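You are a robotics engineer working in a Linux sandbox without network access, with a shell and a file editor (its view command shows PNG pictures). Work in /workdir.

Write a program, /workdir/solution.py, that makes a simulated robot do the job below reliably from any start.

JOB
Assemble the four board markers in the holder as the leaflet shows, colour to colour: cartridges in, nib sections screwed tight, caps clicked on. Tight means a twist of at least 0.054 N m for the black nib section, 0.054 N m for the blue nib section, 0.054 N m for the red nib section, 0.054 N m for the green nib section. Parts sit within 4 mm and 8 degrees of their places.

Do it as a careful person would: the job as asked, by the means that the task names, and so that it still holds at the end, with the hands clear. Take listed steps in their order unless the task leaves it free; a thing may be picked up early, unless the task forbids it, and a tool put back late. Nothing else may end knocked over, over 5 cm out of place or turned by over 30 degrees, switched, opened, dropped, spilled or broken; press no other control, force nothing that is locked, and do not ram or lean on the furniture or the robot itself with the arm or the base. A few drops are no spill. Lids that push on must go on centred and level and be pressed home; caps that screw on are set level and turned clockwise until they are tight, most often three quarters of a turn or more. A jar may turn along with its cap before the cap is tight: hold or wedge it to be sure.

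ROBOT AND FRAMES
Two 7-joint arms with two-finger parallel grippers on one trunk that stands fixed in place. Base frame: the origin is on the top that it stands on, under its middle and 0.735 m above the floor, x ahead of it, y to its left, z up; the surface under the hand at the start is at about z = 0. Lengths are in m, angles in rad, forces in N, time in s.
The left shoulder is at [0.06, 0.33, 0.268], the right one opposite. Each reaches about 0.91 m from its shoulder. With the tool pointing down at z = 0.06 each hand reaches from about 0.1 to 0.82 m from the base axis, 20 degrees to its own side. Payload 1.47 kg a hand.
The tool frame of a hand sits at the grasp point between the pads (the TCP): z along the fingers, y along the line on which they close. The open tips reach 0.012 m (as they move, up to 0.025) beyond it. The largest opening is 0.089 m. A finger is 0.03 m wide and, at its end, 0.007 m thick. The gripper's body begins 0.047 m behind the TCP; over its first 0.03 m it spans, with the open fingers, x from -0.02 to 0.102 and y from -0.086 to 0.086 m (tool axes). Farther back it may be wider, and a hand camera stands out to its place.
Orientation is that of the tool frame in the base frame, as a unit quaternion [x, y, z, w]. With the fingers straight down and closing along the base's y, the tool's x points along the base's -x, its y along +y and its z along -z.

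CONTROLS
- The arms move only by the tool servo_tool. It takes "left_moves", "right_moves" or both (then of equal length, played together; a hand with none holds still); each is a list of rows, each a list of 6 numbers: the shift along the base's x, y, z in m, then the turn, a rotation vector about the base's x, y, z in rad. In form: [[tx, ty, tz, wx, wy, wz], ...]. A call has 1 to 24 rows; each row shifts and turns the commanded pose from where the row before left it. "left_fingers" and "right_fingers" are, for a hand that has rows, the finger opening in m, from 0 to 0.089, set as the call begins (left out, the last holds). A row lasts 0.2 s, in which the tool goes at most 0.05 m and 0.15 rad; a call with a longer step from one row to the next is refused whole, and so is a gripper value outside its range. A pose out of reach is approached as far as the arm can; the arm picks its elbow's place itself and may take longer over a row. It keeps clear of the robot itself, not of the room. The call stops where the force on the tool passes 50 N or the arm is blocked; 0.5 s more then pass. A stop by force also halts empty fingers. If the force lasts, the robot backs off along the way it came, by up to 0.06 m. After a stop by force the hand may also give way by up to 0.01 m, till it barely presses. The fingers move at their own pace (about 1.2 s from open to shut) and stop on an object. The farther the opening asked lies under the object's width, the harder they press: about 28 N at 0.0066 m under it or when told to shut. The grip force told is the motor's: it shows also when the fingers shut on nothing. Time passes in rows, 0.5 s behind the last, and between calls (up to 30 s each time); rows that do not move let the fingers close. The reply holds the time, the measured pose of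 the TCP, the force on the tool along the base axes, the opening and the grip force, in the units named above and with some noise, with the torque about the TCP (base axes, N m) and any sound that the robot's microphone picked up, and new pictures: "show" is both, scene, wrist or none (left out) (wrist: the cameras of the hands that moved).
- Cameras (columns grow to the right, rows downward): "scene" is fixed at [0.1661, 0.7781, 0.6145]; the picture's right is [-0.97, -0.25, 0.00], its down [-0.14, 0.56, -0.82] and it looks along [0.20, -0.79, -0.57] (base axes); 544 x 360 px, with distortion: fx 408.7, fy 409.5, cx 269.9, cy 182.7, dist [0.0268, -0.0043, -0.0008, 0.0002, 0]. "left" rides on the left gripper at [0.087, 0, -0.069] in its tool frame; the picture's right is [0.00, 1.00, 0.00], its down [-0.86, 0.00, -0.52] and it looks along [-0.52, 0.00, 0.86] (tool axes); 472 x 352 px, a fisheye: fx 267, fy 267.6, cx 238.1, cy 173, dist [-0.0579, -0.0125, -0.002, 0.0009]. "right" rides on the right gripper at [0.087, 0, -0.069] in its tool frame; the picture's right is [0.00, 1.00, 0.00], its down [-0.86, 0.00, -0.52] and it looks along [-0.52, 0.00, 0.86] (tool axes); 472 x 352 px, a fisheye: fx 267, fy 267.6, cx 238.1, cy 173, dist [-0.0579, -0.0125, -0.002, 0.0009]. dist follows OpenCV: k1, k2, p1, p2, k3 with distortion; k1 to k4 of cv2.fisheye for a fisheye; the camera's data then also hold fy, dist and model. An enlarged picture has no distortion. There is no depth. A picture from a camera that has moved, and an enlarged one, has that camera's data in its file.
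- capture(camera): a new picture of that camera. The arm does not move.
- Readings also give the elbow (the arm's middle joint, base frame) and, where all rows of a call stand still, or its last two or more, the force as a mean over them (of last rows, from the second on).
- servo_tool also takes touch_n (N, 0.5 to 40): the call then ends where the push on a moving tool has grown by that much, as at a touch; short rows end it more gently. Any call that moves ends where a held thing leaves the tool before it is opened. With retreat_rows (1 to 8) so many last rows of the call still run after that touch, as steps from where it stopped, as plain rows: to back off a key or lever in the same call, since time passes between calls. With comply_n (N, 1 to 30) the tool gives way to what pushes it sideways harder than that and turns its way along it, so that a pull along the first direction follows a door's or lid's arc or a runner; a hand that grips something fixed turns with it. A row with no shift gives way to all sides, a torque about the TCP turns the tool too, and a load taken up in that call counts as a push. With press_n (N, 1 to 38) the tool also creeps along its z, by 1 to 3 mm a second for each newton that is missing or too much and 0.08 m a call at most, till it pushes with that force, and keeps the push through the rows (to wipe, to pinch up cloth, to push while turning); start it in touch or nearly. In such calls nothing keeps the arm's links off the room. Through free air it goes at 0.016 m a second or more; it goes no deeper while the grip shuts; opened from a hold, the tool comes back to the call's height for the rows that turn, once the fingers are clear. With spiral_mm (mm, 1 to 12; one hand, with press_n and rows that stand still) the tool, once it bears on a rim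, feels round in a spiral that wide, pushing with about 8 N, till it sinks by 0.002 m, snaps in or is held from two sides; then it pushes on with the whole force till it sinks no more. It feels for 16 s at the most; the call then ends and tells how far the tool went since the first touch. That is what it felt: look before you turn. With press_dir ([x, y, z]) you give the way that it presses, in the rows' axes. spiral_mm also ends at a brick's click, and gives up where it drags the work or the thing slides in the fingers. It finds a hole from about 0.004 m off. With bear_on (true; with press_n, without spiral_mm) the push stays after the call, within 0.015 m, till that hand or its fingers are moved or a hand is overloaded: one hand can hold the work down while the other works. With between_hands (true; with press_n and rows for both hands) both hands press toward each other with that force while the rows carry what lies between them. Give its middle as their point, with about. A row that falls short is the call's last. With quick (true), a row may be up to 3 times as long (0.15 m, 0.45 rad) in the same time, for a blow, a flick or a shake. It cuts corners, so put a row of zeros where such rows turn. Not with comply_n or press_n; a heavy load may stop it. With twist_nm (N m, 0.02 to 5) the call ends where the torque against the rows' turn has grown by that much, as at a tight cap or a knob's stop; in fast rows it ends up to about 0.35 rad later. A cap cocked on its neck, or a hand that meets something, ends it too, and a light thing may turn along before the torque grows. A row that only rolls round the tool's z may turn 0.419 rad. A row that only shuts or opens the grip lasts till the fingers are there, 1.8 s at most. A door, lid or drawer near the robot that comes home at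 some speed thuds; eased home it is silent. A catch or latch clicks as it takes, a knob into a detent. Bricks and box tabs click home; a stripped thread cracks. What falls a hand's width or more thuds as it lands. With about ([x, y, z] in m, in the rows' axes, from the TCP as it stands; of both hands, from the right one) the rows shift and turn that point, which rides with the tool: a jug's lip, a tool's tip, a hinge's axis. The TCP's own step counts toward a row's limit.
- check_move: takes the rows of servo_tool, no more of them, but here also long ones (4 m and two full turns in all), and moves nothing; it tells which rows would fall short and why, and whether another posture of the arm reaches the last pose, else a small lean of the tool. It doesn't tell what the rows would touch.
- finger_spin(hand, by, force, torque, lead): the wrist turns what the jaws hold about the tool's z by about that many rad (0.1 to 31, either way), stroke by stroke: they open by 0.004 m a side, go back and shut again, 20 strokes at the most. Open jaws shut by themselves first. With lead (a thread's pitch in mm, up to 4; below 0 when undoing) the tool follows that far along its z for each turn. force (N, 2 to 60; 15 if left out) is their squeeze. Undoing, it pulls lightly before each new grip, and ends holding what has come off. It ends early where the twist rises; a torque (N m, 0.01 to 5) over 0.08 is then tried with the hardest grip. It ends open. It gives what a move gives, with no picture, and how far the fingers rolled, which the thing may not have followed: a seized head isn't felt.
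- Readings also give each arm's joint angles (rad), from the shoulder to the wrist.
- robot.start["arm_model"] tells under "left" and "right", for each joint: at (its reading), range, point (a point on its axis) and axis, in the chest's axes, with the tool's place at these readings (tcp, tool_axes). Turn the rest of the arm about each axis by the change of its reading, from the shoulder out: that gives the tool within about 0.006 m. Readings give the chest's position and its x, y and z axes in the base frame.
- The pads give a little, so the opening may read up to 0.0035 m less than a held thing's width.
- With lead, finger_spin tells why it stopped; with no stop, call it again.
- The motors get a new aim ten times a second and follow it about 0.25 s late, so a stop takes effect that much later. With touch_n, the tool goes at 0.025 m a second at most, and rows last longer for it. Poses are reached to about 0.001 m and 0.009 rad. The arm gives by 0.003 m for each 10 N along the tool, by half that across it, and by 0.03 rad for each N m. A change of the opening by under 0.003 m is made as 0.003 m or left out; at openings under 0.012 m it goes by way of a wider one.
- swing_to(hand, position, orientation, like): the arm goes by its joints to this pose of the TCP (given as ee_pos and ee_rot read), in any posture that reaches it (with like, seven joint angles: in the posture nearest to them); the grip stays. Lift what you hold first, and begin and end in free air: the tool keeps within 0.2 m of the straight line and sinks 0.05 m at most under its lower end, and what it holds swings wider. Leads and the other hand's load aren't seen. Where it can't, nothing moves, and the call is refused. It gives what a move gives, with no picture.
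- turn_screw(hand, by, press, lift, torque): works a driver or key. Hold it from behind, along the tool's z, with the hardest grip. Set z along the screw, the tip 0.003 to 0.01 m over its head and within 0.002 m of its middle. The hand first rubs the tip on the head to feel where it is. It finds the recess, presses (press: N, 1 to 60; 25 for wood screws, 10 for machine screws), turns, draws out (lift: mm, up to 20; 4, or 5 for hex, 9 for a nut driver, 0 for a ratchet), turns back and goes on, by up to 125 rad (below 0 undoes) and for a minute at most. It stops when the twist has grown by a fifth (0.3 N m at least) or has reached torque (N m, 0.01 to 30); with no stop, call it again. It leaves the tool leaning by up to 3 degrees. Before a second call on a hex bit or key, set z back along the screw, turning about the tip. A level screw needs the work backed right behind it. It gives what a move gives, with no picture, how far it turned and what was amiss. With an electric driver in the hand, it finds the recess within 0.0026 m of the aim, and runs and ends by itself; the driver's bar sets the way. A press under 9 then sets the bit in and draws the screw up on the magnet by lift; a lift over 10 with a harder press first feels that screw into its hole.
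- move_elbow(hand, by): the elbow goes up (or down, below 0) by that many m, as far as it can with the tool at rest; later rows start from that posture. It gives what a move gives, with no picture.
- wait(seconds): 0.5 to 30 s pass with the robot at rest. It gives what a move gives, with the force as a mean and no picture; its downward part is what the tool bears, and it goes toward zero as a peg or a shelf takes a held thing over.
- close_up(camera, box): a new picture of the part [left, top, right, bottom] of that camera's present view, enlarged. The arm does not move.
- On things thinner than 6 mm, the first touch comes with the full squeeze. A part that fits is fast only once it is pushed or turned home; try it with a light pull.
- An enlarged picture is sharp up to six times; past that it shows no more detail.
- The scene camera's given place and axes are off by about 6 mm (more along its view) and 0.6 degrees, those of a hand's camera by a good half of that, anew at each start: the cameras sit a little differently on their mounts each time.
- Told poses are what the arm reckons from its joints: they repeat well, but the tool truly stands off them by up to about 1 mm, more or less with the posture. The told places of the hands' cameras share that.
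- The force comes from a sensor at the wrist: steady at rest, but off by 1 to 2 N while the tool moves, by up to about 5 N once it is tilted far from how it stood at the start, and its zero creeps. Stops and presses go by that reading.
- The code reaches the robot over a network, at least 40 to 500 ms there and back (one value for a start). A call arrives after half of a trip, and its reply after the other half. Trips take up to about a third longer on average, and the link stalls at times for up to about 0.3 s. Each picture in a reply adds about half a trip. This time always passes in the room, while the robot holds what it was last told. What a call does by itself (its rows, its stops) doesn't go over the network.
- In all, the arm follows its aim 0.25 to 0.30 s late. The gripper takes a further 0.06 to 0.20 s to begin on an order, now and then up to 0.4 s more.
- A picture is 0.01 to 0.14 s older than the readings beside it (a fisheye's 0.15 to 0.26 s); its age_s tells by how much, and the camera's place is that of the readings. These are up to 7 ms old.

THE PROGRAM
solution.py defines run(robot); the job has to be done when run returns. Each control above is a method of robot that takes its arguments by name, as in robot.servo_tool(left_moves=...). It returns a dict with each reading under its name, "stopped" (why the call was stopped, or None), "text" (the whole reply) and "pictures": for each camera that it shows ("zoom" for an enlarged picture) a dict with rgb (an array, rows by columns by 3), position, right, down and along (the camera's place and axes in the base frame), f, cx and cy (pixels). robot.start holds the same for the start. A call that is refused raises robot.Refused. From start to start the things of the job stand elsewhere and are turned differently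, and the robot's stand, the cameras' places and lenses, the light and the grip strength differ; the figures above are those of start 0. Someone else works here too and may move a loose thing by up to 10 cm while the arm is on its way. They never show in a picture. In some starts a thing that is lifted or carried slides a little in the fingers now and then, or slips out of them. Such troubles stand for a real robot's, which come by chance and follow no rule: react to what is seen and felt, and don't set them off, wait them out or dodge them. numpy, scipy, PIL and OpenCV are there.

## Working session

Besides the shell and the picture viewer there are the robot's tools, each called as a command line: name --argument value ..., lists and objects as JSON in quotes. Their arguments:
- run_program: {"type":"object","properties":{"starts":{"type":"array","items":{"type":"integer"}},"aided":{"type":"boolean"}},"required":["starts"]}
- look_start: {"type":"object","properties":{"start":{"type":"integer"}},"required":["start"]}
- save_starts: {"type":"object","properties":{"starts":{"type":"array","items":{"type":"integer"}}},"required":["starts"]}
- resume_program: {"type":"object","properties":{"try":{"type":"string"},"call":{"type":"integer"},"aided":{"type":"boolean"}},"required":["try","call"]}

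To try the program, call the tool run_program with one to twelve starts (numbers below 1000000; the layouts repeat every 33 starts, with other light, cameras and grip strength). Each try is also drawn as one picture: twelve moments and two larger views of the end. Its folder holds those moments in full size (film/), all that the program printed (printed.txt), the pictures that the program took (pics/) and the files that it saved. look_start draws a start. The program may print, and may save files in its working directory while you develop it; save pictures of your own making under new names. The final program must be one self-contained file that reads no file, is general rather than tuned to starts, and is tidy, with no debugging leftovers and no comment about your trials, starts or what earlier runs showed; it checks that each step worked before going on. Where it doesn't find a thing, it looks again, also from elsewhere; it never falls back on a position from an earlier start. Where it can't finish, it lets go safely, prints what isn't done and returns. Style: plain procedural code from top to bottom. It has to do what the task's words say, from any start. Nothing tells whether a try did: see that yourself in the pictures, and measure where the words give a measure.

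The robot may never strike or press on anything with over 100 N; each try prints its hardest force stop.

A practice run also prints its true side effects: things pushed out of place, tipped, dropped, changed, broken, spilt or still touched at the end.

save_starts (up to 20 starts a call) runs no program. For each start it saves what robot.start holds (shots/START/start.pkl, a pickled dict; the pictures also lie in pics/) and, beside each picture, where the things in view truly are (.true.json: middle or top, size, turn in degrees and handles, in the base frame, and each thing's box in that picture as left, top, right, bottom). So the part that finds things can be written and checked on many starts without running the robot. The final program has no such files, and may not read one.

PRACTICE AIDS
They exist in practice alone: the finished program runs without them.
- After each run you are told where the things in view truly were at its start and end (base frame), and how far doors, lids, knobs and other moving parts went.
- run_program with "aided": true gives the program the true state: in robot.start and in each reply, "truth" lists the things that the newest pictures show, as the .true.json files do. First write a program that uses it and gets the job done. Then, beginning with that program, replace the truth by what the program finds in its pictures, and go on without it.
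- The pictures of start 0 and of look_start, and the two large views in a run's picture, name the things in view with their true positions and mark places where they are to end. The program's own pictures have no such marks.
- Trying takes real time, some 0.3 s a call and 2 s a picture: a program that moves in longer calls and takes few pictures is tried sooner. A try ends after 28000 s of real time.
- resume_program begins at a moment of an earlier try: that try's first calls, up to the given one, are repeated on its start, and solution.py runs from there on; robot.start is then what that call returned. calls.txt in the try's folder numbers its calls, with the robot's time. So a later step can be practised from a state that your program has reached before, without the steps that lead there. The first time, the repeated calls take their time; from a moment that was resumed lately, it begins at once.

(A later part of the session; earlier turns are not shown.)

```bash
cd /workdir && cat src/45_fit.py src/50_find.py
```

```text
# ---------------------------------------------------------------- matching shapes to pictures
def add_layers(view):
    """Adds how light, how pale and how much like each colour every pixel is, blank where the gripper hides it."""
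    rgb = cv2.GaussianBlur(view['rgb'].astype(np.float32), (0, 0), 0.7) + 8
    r, g, b = np.moveaxis(rgb, 2, 0)
    view.update(light=np.log(rgb.max(2)), pale=np.log(rgb.min(2)), r=np.log(r), g=np.log(g), b=np.log(b))
    view['red'] = np.clip((1 - np.maximum(g, b) / r - 0.25) / 0.25, 0, 1)
    view['green'] = np.clip((1 - np.maximum(r, b) / g - 0.2) / 0.2, 0, 1)
    view['blue'] = np.clip((1 - np.maximum(r, g) / b - 0.22) / 0.25, 0, 1)
    hidden = np.zeros(r.shape, np.uint8)
    if view['masked']:
        for corners in finger_blocks(view['opening']):
            outline = cv2.convexHull(pixels_of(view, corners @ view['R'].T + view['p']).round().astype(np.int32))
            cv2.fillConvexPoly(hidden, outline, 1)
    usual = np.percentile(view['light'], 75)
    view['black'] = np.clip(usual - view['light'] - 0.1, 0, 1.5) * (1 - view['red'] - view['green'] - view['blue'])
    for layer in COLOURS + ('light', 'pale', 'r', 'g', 'b'):
        view[layer] = np.where(hidden, np.nan, view[layer]).astype(np.float32)
    return view


def finger_blocks(opening):
    """The corners, in the tool frame, of blocks that cover the fingers and their links."""
    tip, inner = fingertip(opening), opening / 2
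    blocks = [([-0.016, 0.016], [inner - 0.0005, inner + 0.008], [tip - 0.04, tip + 0.0005]),
              ([-0.012, 0.012], [inner, inner + 0.014], [tip - 0.04, tip - 0.009]),
              ([-0.02, 0.02], [inner, inner + 0.04], [-0.055, tip - 0.038])]
    return [np.array(list(itertools.product(*block))) * [1, side, 1] for block in blocks for side in (1, -1)]


def pixels_of(view, points):
    ahead = (points - view['eye']) @ view['axes']
    return view['centre'] + view['f'] * ahead[..., :2] / np.maximum(ahead[..., 2:], 1e-3)


def sample(view, layer, points):
    """A layer's values at the points (an array n by ... by 3); not a number where the view does not show them."""
    where = pixels_of(view, points).astype(np.float32).reshape(len(points), -1, 2)
    return cv2.remap(view[layer], where, None, cv2.INTER_LINEAR, borderValue=np.nan).reshape(points.shape[:-1])


def showing(views, point):
    """Those of the views that have the point in their picture, clear of its border."""
    around = point + 0.015 * np.vstack([np.eye(3), -np.eye(3)])
    return [view for view in views if np.isfinite(sample(view, 'pale', around[None])).all()]


def rise(view, layer, points, ways, widths):
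    """How much a layer rises across edges (n by m points, and the ways across them), from -1 to 1 for each width."""
    if layer == 'contrast':
        return np.minimum(np.linalg.norm([rise(view, c, points, ways, np.array(widths) * 0.4) for c in 'rgb'], axis=0), 1)
    across = ways[:, :, None] * np.array(widths)[:, None]
    difference = sample(view, layer, points[:, :, None] + across) - sample(view, layer, points[:, :, None] - across)
    return np.tanh(2 * difference).reshape(len(points), -1)


def agreement(responses):
    """One score for each pose, from the responses of its edges in the views; hidden edges count but little."""
    responses = np.concatenate(responses, 1)
    return 1.2 * np.nansum(responses, 1) / (np.isfinite(responses).sum(1) + 0.2 * responses.shape[1])


def widths_for(view, point):
    """Edges are probed the more widely, the farther off they are."""
    return np.array([0.002, 0.005, 0.011]) * (np.linalg.norm(point - view['eye']) + 0.03)


def climb(score, spread, rounds=14, count=100):
    """The offsets, of about the given spread, that get the best score (the cross-entropy method)."""
    mean, shape = np.zeros(len(spread)), np.eye(len(spread))
    for _ in range(rounds):
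        tries = world['chance'].multivariate_normal(mean, shape, count, method='eigh')
        tries[0] = mean
        best = tries[np.argsort(-score(tries * spread))[:count // 7]]
        shape = 0.3 * shape + 0.7 * (best - mean).T @ (best - mean) / len(best)
        mean = best.mean(0)
    return mean * spread


def camera_offset(views):
    """How far a hand's camera sits from its told place, by where it sees the fingers, and how well they match."""
    tip, inner = fingertip(views[0]['opening']), views[0]['opening'] / 2
    share = np.linspace(0.1, 0.9, 6)[:, None, None]
    points = (FINGER_EDGES[:, 0] * (1 - share) + FINGER_EDGES[:, 1] * share) + [0, inner, tip]
    outward = unit(np.cross(FINGER_EDGES[:, 1] - FINGER_EDGES[:, 0], points - CAMERA_PLACE))
    points, outward = (np.vstack([a, a * [1, -1, 1]]).reshape(-1, 3) for a in (points, outward))

    def score(offsets, widths):
        return agreement([rise(view, 'light', (points - offsets[:, None]) @ view['R'].T + view['p'],
                               outward[None] @ view['R'].T, widths) for view in views])

    rough = climb(lambda offsets: score(offsets, (0.0005, 0.0012, 0.0025)), np.full(3, 0.005), 10, 500)
    offset = rough + climb(lambda offsets: score(rough + offsets, (0.0002, 0.0005)), np.full(3, 0.001))
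    return offset, score(offset[None], (0.0004,))[0]


def holder_edges():
    """Points on the rims of the holes, the tags and the top itself, with the ways across them toward the white."""
    edges = []
    for x in HOLE_PLACES:
        edges += [([x, 0, 0] + 0.0102 * heading(a), heading(a)) for a in np.arange(8) * np.pi / 4]
        for side in (1, -1):
            edges += [([x + side * 0.012, TAG_PLACE + y, 0], [side, 0, 0]) for y in (-0.003, 0.003)]
            edges += [([x + along, TAG_PLACE + side * 0.006, 0], [0, side, 0]) for along in (-0.007, 0.007)]
            edges += [([x * 1.2, side * HOLDER_HALF[1], 0], [0, -side, 0]),
                      ([side * HOLDER_HALF[0], x / 3, 0], [-side, 0, 0])]
    return np.moveaxis(np.array(edges), 1, 0)


def holder_match(views, tops, axes, coarse=False):
    points, ways = (edges @ np.swapaxes(axes, 1, 2) for edges in holder_edges())
    return agreement([rise(view, 'pale', points + tops[:, None], ways,
                           (0.004,) if coarse else widths_for(view, tops[0])) for view in views])


def fit_holder(holder, views, spread):
    """The holder's best pose near a guess; the spread is that of its place in x, y and z and of its turn."""
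    def poses(offsets):
        return holder['top'] + offsets[:, :3], turn_about(2, offsets[:, 3]) @ holder['axes']

    tops, axes = poses(climb(lambda offsets: holder_match(views, *poses(offsets)), np.array(spread))[None])
    return dict(holder, top=tops[0], axes=axes[0], match=holder_match(views, tops, axes)[0])


def camera_turn(holder, views):
    """How a hand's camera is turned about the fingers from its told axes, by the holder in views from many sides."""
    points, ways = (edges @ holder['axes'].T for edges in holder_edges())

    def score(offsets):
        moved = holder['top'] + offsets[:, None, :3] + points + offsets[:, None, 3:4] * np.cross(UP, points)
        responses = []
        for view in views:
            turned = moved - np.cross((offsets[:, 4:] @ view['R'].T)[:, None], moved - view['p'])
            responses.append(rise(view, 'pale', turned, ways[None], widths_for(view, holder['top']) * 0.7))
        return agreement(responses) - 0.002 * ((offsets[:, 4:] / 0.006) ** 2).sum(1)

    return Rotation.from_rotvec(climb(score, np.array([0.001] * 3 + [0.006] * 4), 22, 140)[4:]).as_matrix()


def part_edges(edges, eye, bases, axes):
    """For n poses of a part: points on the given edges as they are seen from the eye, and the ways across them."""
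    sight = bases + axes * edges[0][1] - eye
    along = (sight * axes).sum(1, keepdims=True)
    distance = np.linalg.norm(sight - along * axes, axis=1, keepdims=True) + 1e-9
    away = (sight - along * axes) / distance
    side = np.cross(axes, away)
    cos = along / np.hypot(along, distance)
    onward = np.sqrt(1 - cos ** 2) * axes - cos * away
    probes = []
    for what, s, *sizes in edges:
        if what == 'side':
            end, r, end_r, count = sizes
            slope = (end_r - r) / (end - s)
            behind = np.clip((slope * along - r) / distance, -1, 1)
            for share, sign in itertools.product((np.arange(count) + 0.5) / count, (1, -1)):
                radial = behind * away + sign * np.sqrt(1 - behind ** 2) * side
                probes.append((s + share * (end - s), radial * (r + share * (end_r - r)), unit(slope * axes - radial)))
        elif what == 'dot':
            for a in np.arange(8) * np.pi / 4:
                radial = np.sin(a) * side + np.cos(a) * away
                probes.append((s, radial * sizes[0], radial * 0.5))
        else:
            sign = -1 if what == 'foot' else 1
            behind = -1 if what == 'band' else np.where(cos * sign > 0, -1, 1)
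            for a in np.linspace(-1.1, 1.1, 6 if sizes[0] > 0.003 else 2):
                inward = -axes if what == 'band' else -unit(np.abs(cos) * np.sin(a) * side + sign * np.cos(a) * onward)
                probes.append((s, sizes[0] * (np.sin(a) * side + np.cos(a) * behind * away), inward))
    return np.stack([bases + axes * s + radial for s, radial, _ in probes], 1), np.stack([way for *_, way in probes], 1)


def part_match(part, views, bases, axes, coarse=False):
    shape = SHAPES[part['kind']]
    looks = shape.get('held' if 'width' in part else 'seated' if 'sunk' in part else 'edges', shape['edges'])
    return agreement([rise(view, part['colour'] if look == 'colour' else look, *part_edges(edges, view['eye'], bases, axes),
                           (0.003,) if coarse else widths_for(view, bases[0]))
                      for view in views for look, edges in looks.items()])


def fit_part(part, views, axes, spread, pivot=None):
    """A part's best pose near a guess; the spread is that of its shifts along and its turns about the given axes.

    It turns about its middle, or about the place on its axis that the pivot gives.
    """
    spread, pivot = np.array(spread) + 1e-9, length_of(part['kind']) / 2 if pivot is None else pivot

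    def poses(offsets):
        turned = Rotation.from_rotvec(offsets[:, 3:] @ axes.T).apply(part['axis'])
        return part['base'] + offsets[:, :3] @ axes.T + (part['axis'] - turned) * pivot, turned

    def score(offsets):
        return part_match(part, views, *poses(offsets)) - 0.004 * ((offsets / spread) ** 2).sum(1)

    bases, turned = poses(climb(score, spread)[None])
    return dict(part, base=bases[0], axis=turned[0], match=part_match(part, views, bases, turned)[0])


def right_way_round(cap, views):
    """Above zero if the views show the cap's lower end to be the wider one and hollow, below zero if its upper end."""
    votes = []
    for view in views:
        sight = unit(middle_of(cap) - view['eye'])
        facing = sight @ cap['axis']
        near = -unit(sight - facing * cap['axis'])
        side = np.cross(near, cap['axis'])
        places, radii = np.array([0.002, 0.004, 0.006, 0.032, 0.034, 0.036]), np.linspace(0.008, 0.013, 26)
        across = cap['base'] + places[:, None, None, None] * cap['axis'] + np.outer([1, -1], radii)[:, :, None] * side
        falls = np.maximum(-np.diff(sample(view, cap['colour'], across), axis=2), 0) ** 2
        widths = ((falls * radii[1:]).sum(2) / (falls.sum(2) + 1e-9)).sum(1)
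        taper = np.median(widths[:3]) - np.median(widths[3:])
        votes.append(np.clip(taper / 0.0012, -1, 1) if abs(taper) < 0.003 else 0)
        a = np.linspace(-1.1, 1.1, 9)[:, None]
        end = cap['base'] + cap['axis'] * (0 if facing > 0 else length_of('cap')) + near * 0.0035
        light = sample(view, 'light', np.array([end + a * 0.003 * side,
                                                middle_of(cap) + 0.0104 * (np.cos(a) * near + np.sin(a) * side)]))
        votes.append(4 * facing * np.clip(np.percentile(light[1], 25) - np.median(light[0]) - 0.5, -0.5, 0.5))
    return np.nansum(votes)
# ---------------------------------------------------------------- finding things
GOOD_MATCH = 0.45
FAIR_MATCH = 0.3


def spots(views, colour, height, count):
    """The places at a height where the views agree on a small patch of the colour, the clearest first."""
    x, y = np.meshgrid(np.arange(-0.08, 0.64, 0.003), np.arange(-0.3, 0.82, 0.003))
    grid = np.stack([x, y, np.full(x.shape, height)], 2)
    values = np.array([sample(view, colour, grid) for view in views])
    seen = np.isfinite(values).sum(0)
    shared = np.where(seen > 1, np.nansum(values, 0) - np.nan_to_num(values).max(0) / 2, 0) / np.maximum(seen - 0.5, 1)
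    patch = ndimage.gaussian_filter(shared, 1.5) - ndimage.gaussian_filter(shared, 7)
    peaks = (patch == ndimage.maximum_filter(patch, 7)) & (patch > 0.1)
    places = grid[peaks][np.argsort(-patch[peaks])]
    return [place for place in places if len(showing(views, place)) > 1][:count]


def find_holder(views):
    """The holder's pose and the colours of its holes, found by its red tag or at its last place, or None."""
    guesses = [(1, world['holder'])] if 'holder' in world else []
    axes = np.repeat(turn_about(2, np.arange(180) * np.pi / 90), 4, 0)
    for tag in spots(views, 'red', 0.037, 8):
        tops = tag - (axes @ np.tile([[[x], [TAG_PLACE], [0]] for x in HOLE_PLACES], (180, 1, 1)))[:, :, 0]
        scores = holder_match(showing(views, tag), tops, axes, coarse=True)
        guesses += [(scores[i], dict(top=tops[i], axes=axes[i])) for i in np.argsort(-scores)[:2]]
    found = []
    for _, holder in sorted(guesses, key=lambda guess: -guess[0])[:4]:
        near = showing(views, holder['top']) or views
        holder = fit_holder(holder, near, (0.003, 0.003, 0.004, 0.03))
        tags = holder['top'] + np.array([[x, TAG_PLACE, 0] for x in HOLE_PLACES]) @ holder['axes'].T
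        looks = np.nansum([[sample(view, colour, tags[None])[0] for colour in COLOURS] for view in views], 0)
        order = max(itertools.permutations(range(4)), key=lambda slots: looks[range(4), slots].sum())
        if holder['match'] > GOOD_MATCH and looks[range(4), order].min() > 0.5:
            found.append(dict(holder, holes={colour: HOLE_PLACES[slot] for colour, slot in zip(COLOURS, order)}))
    return max(found, key=lambda holder: holder['match'], default=None)


def resting_axes(kind):
    """Groups of the directions that a part's axis may have at rest, each with the height of its spot."""
    spot, dip = SHAPES[kind]['spot'], SHAPES[kind]['dip']
    lying = np.array([heading(a) * np.cos(dip) - UP * np.sin(dip) for a in np.arange(24) * np.pi / 12])
    groups = [(lying, SHAPES[kind]['rest'] - spot * np.sin(dip)), (UP[None], spot + 0.003)]
    return groups + [(-UP[None], spot)] if kind == 'cap' else groups


def turned_round(part):
    """A lying part's pose with its ends swapped."""
    axis = part['axis'] * [-1, -1, 1 if part['kind'] == 'nib' else -1]
    return dict(part, axis=axis, base=part['base'] + (part['axis'] - axis) * 0.019)


def refit(part, views, shift=0.002):
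    """A resting part's pose from views from several sides."""
    axes = frame(UP, part['axis'])
    lying = abs(part['axis'][2]) < 0.7
    guesses = [part, turned_round(part)] if lying and part['kind'] == 'nib' else [part]
    spread = (shift, shift, shift, 0.02, 0.06, 0.15) if lying else (shift, shift, 0.002, 0.01, 0.01, 0)
    part = max((fit_part(guess, views, axes, spread) for guess in guesses), key=lambda fit: fit['match'])
    if part['kind'] == 'cap' and right_way_round(part, views) < 0:
        part = turned_round(part)
    return fit_part(part, views, axes, np.array(spread) / 2)


def find_parts(views, names, solids):
    """The poses of those of the named parts that the views show outside the solids."""
    x, y = np.meshgrid(*[np.linspace(-0.008, 0.008, 5)] * 2)
    shifts = np.stack([x.ravel(), y.ravel(), 0 * x.ravel()], 1)
    candidates = []
    for kind, colour in names:
        part, guesses = dict(kind=kind, colour=colour), []
        for directions, height in resting_axes(kind):
            axes = np.repeat(directions, len(shifts), 0)
            places = [place for place in spots(views, colour, height + 0.005, 60)
                      if gap_to(solids, place[None], 0.0) > 0][:16 if colour == 'black' else 6]
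            for place in places:
                bases = place + np.tile(shifts, (len(directions), 1)) - axes * SHAPES[kind]['spot']
                scores = part_match(part, showing(views, place), bases, axes, coarse=True)
                guesses.append((scores.max(), place, dict(part, base=bases[scores.argmax()], axis=axes[scores.argmax()])))
        guesses.sort(key=lambda guess: -guess[0])
        candidates += [refit(guess, showing(views, place), 0.003) for score, place, guess in guesses[:4] if score > 0.2]
    found = {}
    for part in sorted(candidates, key=lambda part: -part['match']):
        name = part['kind'], part['colour']
        taken = [solid for other in found.values() for solid in part_solids(other)]
        spot = part['base'] + part['axis'] * SHAPES[part['kind']]['spot']
        if name not in found and part['match'] > FAIR_MATCH and gap_to(taken + solids, spot[None], 0.002) > 0:
            found[name] = part
    return found


def locate_board(parts):
    """The board's middle and axes, from the row in which barrels and cartridges stand in their racks, or None."""
    rods = np.array([part['base'] * [1, 1, 0] for part in parts.values() if part['axis'][2] > 0.9])
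    board, most = None, 5
    for (left, right), slot in itertools.product(itertools.permutations(rods, 2), RACK_SLOTS):
        if left[1] - right[1] > 0.24:
            axes = frame(UP, np.cross(left - right, UP))
            apart = rods[:, None] - left - np.outer(RACK_SLOTS - slot, axes[:, 1])
            misses = np.linalg.norm(apart, axis=2)
            count = np.maximum(0, 1 - (misses / 0.006) ** 2).sum()
            if count > most:
                board, most = (left + apart[misses < 0.006].mean(0) - axes @ [RACK_PLACE, slot, 0], axes), count
    return board


def at_rest(part):
    """A loose part's pose with the height and slope that the board or the table gives it, where that is plain."""
    kind, (middle, axes) = part['kind'], world['board']
    lying, dip = abs(part['axis'][2]) < 0.7, SHAPES[kind]['dip']
    ends = part['base'] + np.outer([0, 0.8 * length_of(kind)], part['axis'])
    outside = (np.abs((ends - middle) @ axes) - BOARD_HALF)[:, :2].max(1)
    if outside.max() > -0.002 and outside.min() < 0.011:
        return part
    axis = unit(part['axis'] * [1, 1, 0]) * np.cos(dip) - UP * np.sin(dip) if lying else UP * np.sign(part['axis'][2])
    base = middle_of(part) - axis * length_of(kind) / 2
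    height = BOARD_TOP * (outside.max() < 0) + (SHAPES[kind]['rest'] if lying else length_of(kind) * (axis[2] < 0))
    plain = abs(base[2] - height) < 0.003 and angle_between(axis, part['axis']) < 0.08
    return dict(part, axis=axis, base=np.r_[base[:2], height]) if plain else part


def locate_leaflet(views):
    """The foot and axes of the leaflet, by the grey panel on it; if that isn't seen, a pose that keeps well off it."""
    middle, axes = world['board']
    foot, lean = middle + axes[:, 0] * 0.171, turn_about(1, LEAFLET_LEAN)
    edges = [([0, y, u], [0, 0, way]) for y in np.linspace(-0.19, -0.06, 12) for u, way in ((0.049, -1), (0.091, 1))]
    edges += [([0, y, u], [0, way, 0]) for u in np.linspace(0.052, 0.088, 8) for y, way in ((-0.195, -1), (-0.057, 1))]
    points, ways = np.moveaxis(np.array(edges), 1, 0) @ (axes @ lean).T
    near = showing(views, foot + points.mean(0)) or views

    def score(offsets, widths=(0.001, 0.003)):
        moved = foot + offsets[:, None, :2] @ axes.T[:2] + points + offsets[:, None, 2:] * np.cross(UP, points)
        return agreement([rise(view, 'pale', moved, ways[None], widths) for view in near])

    grid = np.array(list(itertools.product(np.arange(-0.05, 0.07, 0.005), np.arange(-0.07, 0.07, 0.005), [0])))
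    rough = grid[np.argmax(score(grid, (0.004,)))]
    offset = rough + climb(lambda offsets: score(rough + offsets), np.array([0.003, 0.003, 0.02]))
    if score(offset[None])[0] < 0.3:
        return foot - axes[:, 0] * 0.03, axes
    return foot + axes[:, :2] @ offset[:2], turn_about(2, offset[2]) @ axes
```

```bash
cd /workdir && cat src/55_search.py src/60_plan.py
```

```text
# ---------------------------------------------------------------- searching the table
SURVEYS = ([(0.44, -0.03), (0.16, -0.03), (0.16, 0.25), (0.44, 0.25), (0.44, 0.53), (0.16, 0.53)],
           [(0.25, 0.68), (0.47, 0.66), (0.5, 0.39), (0.3, 0.39), (0.06, 0.16), (0.3, 0.11), (0.5, 0.11), (0.33, -0.17)])


def calibrate(hand):
    """Measures where the hand's camera really sits, by its own fingers against the table."""
    set_fingers(hand, 0.04)
    for ahead in (0.3, 0.22, 0.38):
        views = []
        for posture in viewpoints(hand, np.array([ahead, SHOULDER[hand][1] * 0.35, 0]), 0.45, 2, 0.12):
            if go_to(hand, posture):
                p, R = tool_pose(hand)
                views.append(close_up(hand, p + R @ [0.01, 0, 0.015], 0.04, masked=False))
        offset, match = camera_offset(views) if views else (None, 0)
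        if match > 0.6:
            world['lens'][hand]['eye'] = CAMERA_PLACE + offset
            return True
    return False


def aim_cameras(views):
    """Corrects the cameras' axes, in the views as well, by the holder as they show it from several sides."""
    for hand in HANDS:
        own = [view for view in views if view['hand'] == hand]
        near, lens = showing(own, world['holder']['top']), world['lens'][hand]
        if len(near) > 2:
            turn = camera_turn(world['holder'], near)
            lens.update(eye=turn @ lens['eye'], axes=turn @ lens['axes'])
            for view in own:
                view.update(eye=view['p'] + view['R'] @ lens['eye'], axes=view['R'] @ lens['axes'])


def survey(places):
    return [view for x, y in places for view in look_round(np.array([x, y, 0.02]))]


def note_holder(holder):
    """Takes over a new pose of the holder; what is set in it goes along."""
    world['holder'] = holder
    for name, part in world['parts'].items():
        if 'sunk' in part:
            note_seated(name, part['sunk'])


def note_seated(name, sunk=0.0):
    seat = seat_pose(name)
    world['parts'][name] = dict(seat, base=seat['base'] - UP * sunk, sunk=sunk)


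def look_for_holder():
    """Finds the holder anew, first round its last place and then everywhere."""
    views = look_round(world['holder']['top'], 0.45, 0.2)
    for places in SURVEYS + ([],):
        holder = find_holder(views) if len(views) > 1 else None
        if holder:
            if np.linalg.norm(holder['top'] - world['holder']['top']) > 0.02:
                views += look_round(holder['top'], 0.4, 0.13)
            if abs(holder['top'][2] - world['holder']['top'][2]) < 0.004:
                holder['top'][2] = world['holder']['top'][2]
            note_holder(fit_holder(holder, showing(views, holder['top']) or views, (0.001, 0.001, 0, 0.005)))
            return True
        views += survey(places)
    return False


def confirm(part):
    """Looks closely at what seems to be a loose part, and notes it if it is."""
    views = look_round(middle_of(part), 0.34, 0.07)
    if len(views) > 1:
        part = refit(part, views)
    if part['match'] < (0.36 if is_long(part['kind']) else 0.52):
        return False
    world['parts'][part['kind'], part['colour']] = at_rest(part)
    return True


def note_parts(names, views):
    """Notes those of the parts that the views show and a close look confirms; tells whether all are now known."""
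    mistaken = []
    for _ in range(3):
        missing = [name for name in names if name not in world['parts']]
        found = find_parts(views, missing, room_solids() + robot_solids('left') + thing_solids() + mistaken)
        wrong = [part for part in found.values() if not confirm(part)]
        if not wrong:
            break
        mistaken += [solid for part in wrong for solid in part_solids(part)]
    return all(name in world['parts'] for name in names)


def look_for(name, place):
    """Finds a part anew, first round the place where it was last and then everywhere."""
    world['parts'].pop(name, None)
    if note_parts([name], look_round(np.r_[place[:2], 0.02], 0.42, 0.17)):
        return True
    return any(note_parts([name], survey(places)) for places in SURVEYS)


def take_stock():
    """Finds the holder, the board, the leaflet and all parts; tells whether it did."""
    names, views = list(itertools.product(KINDS, COLOURS)), []
    for places in SURVEYS:
        views += survey(places)
        if 'holder' not in world:
            holder = find_holder(views)
            if not holder:
                continue
            world['holder'] = holder
            views += look_round(holder['top'], 0.36, 0.11)
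            aim_cameras(views)
            world['holder'] = fit_holder(holder, showing(views, holder['top']), (0.001, 0.001, 0.001, 0.005))
        if 'board' not in world:
            rods = find_parts(views, names[:8], robot_solids('left') + [holder_solid()])
            board = locate_board(rods)
            if not board:
                continue
            world['board'] = board
            world['leaflet'] = locate_leaflet(views)
            slots = board[0] + np.array([[RACK_PLACE, slot, 0] for slot in RACK_SLOTS]) @ board[1].T
            world['parts'] = {name: at_rest(rod) for name, rod in rods.items() if rod['axis'][2] > 0.9
                              and np.linalg.norm(slots - rod['base'] * [1, 1, 0], axis=1).min() < 0.005}
        if note_parts(names[:8], views) & note_parts(names[8:], views):
            return True
    return False
# ---------------------------------------------------------------- planning how to take and put a part
EASY = 13.5


SPARES = np.array([0.016, 0.010, 0.006, 0.003])


def slanted(slant, side, opening):
    """In the tool frame: a part's axis when the tool's z is slanted from it, with the camera on one side or the other;
    the direction across that axis, away from the hand; and the corner of the pads that leads in this direction.
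    """
    return (np.array([side * np.sin(slant), 0, -np.cos(slant)]), np.array([side * np.cos(slant), 0, np.sin(slant)]),
            np.array([0.015 * side * (1 if slant < 1.6 else -1), 0, fingertip(opening)]))


def side_grips(kind, slant, side, depth, shifts):
    """A part's poses in the tool frame when the pads hold it by its sides, each with the cost of that grip.

    The leading corner of the pads reaches beyond the axis by the depth, and the pads are shifted along the axis. With
    the pads below their proper stretch, the part can be moved but not set in. A short part that the camera sees end
    on hides what it goes onto.
    """
    width, (first, last) = 2 * radius_of(kind), SHAPES[kind]['grip']
    axis, beyond, corner = slanted(slant, side, width)
    line = corner - depth * beyond + np.outer(np.arange(-0.05, 0.05, 0.0002), axis)
    on_pad = line[(np.abs(line[:, 0]) <= 0.015) & (np.abs(line[:, 2] - corner[2] + 0.019) <= 0.019)]
    awkward = 0.3 * (side > 0) + (slant if is_long(kind) else np.clip(3 * (1.57 - slant), 0, 2) * (side > 0))
    loads = []
    for shift in shifts:
        held = min(first + shift + len(on_pad) * 0.0002, last) - max(first + shift, first)
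        if held > 0.005:
            loads.append(dict(kind=kind, base=on_pad[0] - axis * (first + shift), axis=axis, width=width, fits=shift >= 0,
                              cost=awkward + 0.03 / min(held, 0.02) + 0.008 / min(depth, 0.008) + 30 * abs(shift)))
    return loads


def grips(part):
    """The ways to hold a part. A cap can also be moved by its ends."""
    kind, lying = part['kind'], abs(part['axis'][2]) < 0.7
    depths, shifts = (np.arange(0.003, 0.0115, 0.001), np.arange(-6, 7) * 0.004) if lying else ([0.015], [0])
    loads = [load for slant, side, depth in itertools.product(np.radians(np.arange(0, 140, 15)), (-1, 1), depths)
             for load in side_grips(kind, slant, side, depth, shifts)]
    if kind == 'cap':
        loads += [dict(kind=kind, base=np.array([x, -length_of(kind) / 2, fingertip(length_of(kind)) - depth]),
                       axis=np.array([0, 1.0, 0]), width=length_of(kind), cost=5 + 100 * abs(x) - 200 * depth, fits=False)
                  for x in np.arange(-2, 3) * 0.005 for depth in (0, 0.004, 0.008)]
    return [dict(load, colour=part['colour']) for load in loads]


def saddles(part):
    """A lying part's poses in the tool frame when the finger tips hover over it, one on either side of its top."""
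    kind, radius, loads = part['kind'], radius_of(part['kind']), []
    end = SHAPES[kind]['body'][0][1]
    for slant, side, share in itertools.product(np.radians([50, 65, 80, 100, 115, 130]), (-1, 1), (0.25, 0.5, 0.75)):
        axis, beyond, corner = slanted(slant, side, 1.3 * radius)
        loads.append(dict(kind=kind, colour=part['colour'], base=corner + (0.76 * radius + 0.003) * beyond - share * end * axis,
                          axis=axis, width=1.3 * radius, cost=abs(slant - 1.57) + 2 * abs(share - 0.5)))
    return loads


def tool_axes_for(load, pose):
    """The tool's axes, with the jaws closing about level and the fingers not upward, that have the load at a pose."""
    R = (frame(pose['axis'], np.cross(UP, pose['axis']) + [1e-4, 0, 0]) @ turn_about(2, np.arange(24) * np.pi / 12)
         @ frame(load['axis'], [0, 1, 0]).T)
    return R[(np.abs(R[:, 2, 1]) < 0.4) & (R[:, 2, 2] < 0.1)]


def room_for_fingers(opening, p, R, solids):
    """The gap round the open gripper at each pose; none where it would touch even what lies beneath it."""
    balls = gripper_balls(opening)
    centres, radii = placed(balls, p, R), balls[:, 3] + 0.003 * (balls[:, 3] > 0.015)
    room = np.where(gap_to(solids, centres, radii) > 0.0008, 0.0037, 0)
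    if room.any():
        raised = (centres + 0.003 * upward(R)[:, None])[room > 0]
        room[room > 0] = np.minimum(gap_to(solids, raised, radii), 0.0037)
    return room


def stances(loads, pose, spares=SPARES):
    """The tool's poses and openings that have one of the loads at a pose, with room for the fingers, the best first."""
    solids = room_solids() + robot_solids('left') + thing_solids((pose['kind'], pose['colour'])) + part_solids(pose)
    found = []
    for width in {load['width'] for load in loads}:
        tried = [(load, R) for load in loads if load['width'] == width for R in tool_axes_for(load, pose)]
        if tried:
            R = np.array([R for _, R in tried])
            p = pose['base'] - np.array([R @ load['base'] for load, R in tried])
            openings = width + np.array(spares)
            rooms = np.array([room_for_fingers(opening, p, R, solids) for opening in openings])
            found += [dict(load=tried[i][0], p=p[i], R=R[i], opening=openings[rooms[:, i].argmax()],
                           cost=tried[i][0]['cost'] + 0.005 / rooms[:, i].max() + 3 * abs(R[i, 2, 1]))
                      for i in np.flatnonzero(rooms.max(0) > 0.001)]
    return sorted(found, key=lambda stance: stance['cost'])


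def with_posture(hand, stance):
    """The stance with the posture in free air above it from which the arm best comes down to it, or None."""
    balls, p, R = gripper_balls(stance['opening']), stance['p'], stance['R']
    solids = room_solids() + robot_solids(hand) + thing_solids((stance['load']['kind'], stance['load']['colour']))
    lift = way_up(np.vstack([balls, part_balls(stance['load'])]), p, R)
    q = inverse(hand, p, R)
    cost = strain(hand, q) + 0.1 * np.linalg.norm(q - reading(hand, 'joint angles'), axis=1)
    order = np.argsort(cost)
    for group in (order[:1], order[2:120:8]):
        if len(group):
            way, ok = slide(hand, q[group], lift)
            way = np.concatenate([q[None, group], way])
            ok &= (arm_gap(hand, way.reshape(-1, 7), balls, solids).reshape(way.shape[:2]) > 0).all(0)
            ok &= ~barred(hand, way[-1])
            if ok.any():
                ends = way[[0, -1], ok.argmax()]
                extra = strain(hand, ends)[1] + crowding(hand, ends, balls).max() + (hand == 'right')
                return dict(stance, hand=hand, above=ends[1], cost=stance['cost'] + cost[group[ok.argmax()]] + extra)
    return None


def cheapest(options):
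    return min(filter(None, options), key=lambda option: option['cost'], default=None)


def best_stance(hand, load, pose):
    """The hand's best stance with the load at a pose, if it can be with no other marker in line with its camera."""
    others = [solid for (_, colour), part in world['parts'].items() if 'sunk' in part and colour != pose['colour']
              for solid in part_solids(part)]
    options = stances([load], pose)
    for stance in options:
        sight = unit((pose['base'] - stance['p'] - stance['R'] @ CAMERA_PLACE) * [1, 1, 0])
        line = (pose['base'] + np.outer(np.linspace(-0.11, 0.11, 23), sight)) * [1, 1, 0] + UP * 0.08
        stance['cost'] += 0.7 * (gap_to(others, line, 0.012) < 0)
    return cheapest(with_posture(hand, stance) for stance in options)


def ways_to_take(part, to_set_in):
    """The best stances that take a part, one for each hand and direction of the tool, the best first."""
    options = stances([load for load in grips(part) if load['fits'] or not to_set_in], part)
    directions = {}
    for stance in options if abs(part['axis'][2]) < 0.7 else options[:100]:
        directions.setdefault(tuple(stance['R'].round(1).ravel()), stance)
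    found = [with_posture(hand, stance) for hand in HANDS for stance in directions.values()]
    return sorted(filter(None, found), key=lambda stance: stance['cost'])


def plan_move(takes, goal):
    """That one of the stances for taking a part which best lets the hand put it at the goal, or None."""
    plans, tried = [], set()
    for take in takes:
        grip = take['hand'], *take['load']['axis']
        if grip not in tried and len(plans) < 4:
            tried.add(grip)
            put = best_stance(take['hand'], take['load'], goal)
            if put:
                plans.append(dict(take, cost=take['cost'] + put['cost']))
    return cheapest(plans)


def better_places(part):
    """The shifts by which a lying part can be slid to where it can be taken, each with the cost of that."""
    middle, axes = world['board']
    solids = room_solids() + robot_solids('left') + thing_solids((part['kind'], part['colour']))
    balls, bounds = part_balls(part), np.maximum(np.abs((middle_of(part) - middle) @ axes), BOARD_HALF) + 0.025
    found = []
    for azimuth, distance in itertools.product(np.arange(12) * np.pi / 6, (0.025, 0.045, 0.07)):
        shift = turn_about(2, azimuth) @ unit(part['axis'] * [1, 1, 0]) * distance
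        gaps = gap_to(solids, balls[:, :3] + UP * 0.003 + np.linspace(0, 1, 15)[:, None, None] * shift, balls[:, 3])
        if gaps.min() > min(gaps[0], 0.002) - 0.001 and (np.abs((middle_of(part) + shift - middle) @ axes) < bounds).all():
            goal = dict(part, base=part['base'] + shift)
            takes = ways_to_take(goal, False)
            if takes:
                found.append((shift, takes[0]['cost'] + 20 * distance + 0.01 / max(gaps[-1], 0.002)))
    return sorted(found, key=lambda option: option[1])


def plan_drag(part):
    """The stance and shift by which the finger tips drag a lying part out of a tight place, or None."""
    solids = room_solids() + robot_solids('left') + thing_solids((part['kind'], part['colour']))
    starts = stances(saddles(part), part, [0]) if abs(part['axis'][2]) < 0.7 else []
    for shift, _ in better_places(part) if starts else []:
        options = []
        for stance in starts:
            way = stance['p'] + np.linspace(0, 1, 8)[:, None] * shift
            if len(options) < 6 and room_for_fingers(stance['opening'], way, np.tile(stance['R'], (8, 1, 1)), solids).all():
                options += [with_posture(hand, stance) for hand in HANDS if with_posture(hand, dict(stance, p=way[-1]))]
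        if cheapest(options):
            return dict(cheapest(options), shift=shift)
    return None


def seat_pose(name):
    """Where a part stands once it is set in."""
    kind, colour = name
    holder = world['holder']
    foot = holder['top'] + holder['axes'][:, 0] * holder['holes'][colour] - UP * 2 * HOLDER_HALF[2]
    return dict(kind=kind, colour=colour, base=foot + UP * SHAPES[kind]['seat'], axis=UP)


def open_places(name):
    """Poses in which a part can lie in the open on the board, within easy reach, the best places first."""
    kind, colour = name
    middle, axes = world['board']
    grid = np.array([middle + axes @ [x, y, BOARD_TOP]
                     for x in np.arange(-0.12, 0.06, 0.02) for y in np.arange(-0.2, 0.21, 0.02)])
    room = np.array([gap_to(thing_solids(name), grid[:, None], radius) > 0 for radius in np.arange(0.02, 0.1, 0.01)]).sum(0)
    awkward = np.abs(np.linalg.norm(grid[:, :2] - SHOULDER['left'][:2], axis=1) - 0.33)
    places = []
    for i in np.argsort(20 * awkward - room):
        if room[i] > 2 and all(np.linalg.norm(grid[i] - place) > 0.07 for place in places):
            places.append(grid[i])
    return [dict(kind=kind, colour=colour, axis=axis,
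                 base=place + UP * SHAPES[kind]['rest'] - axis * [1, 1, 0] * length_of(kind) / 2)
            for place in places[:4] for axis in resting_axes(kind)[0][0][::3]]
```

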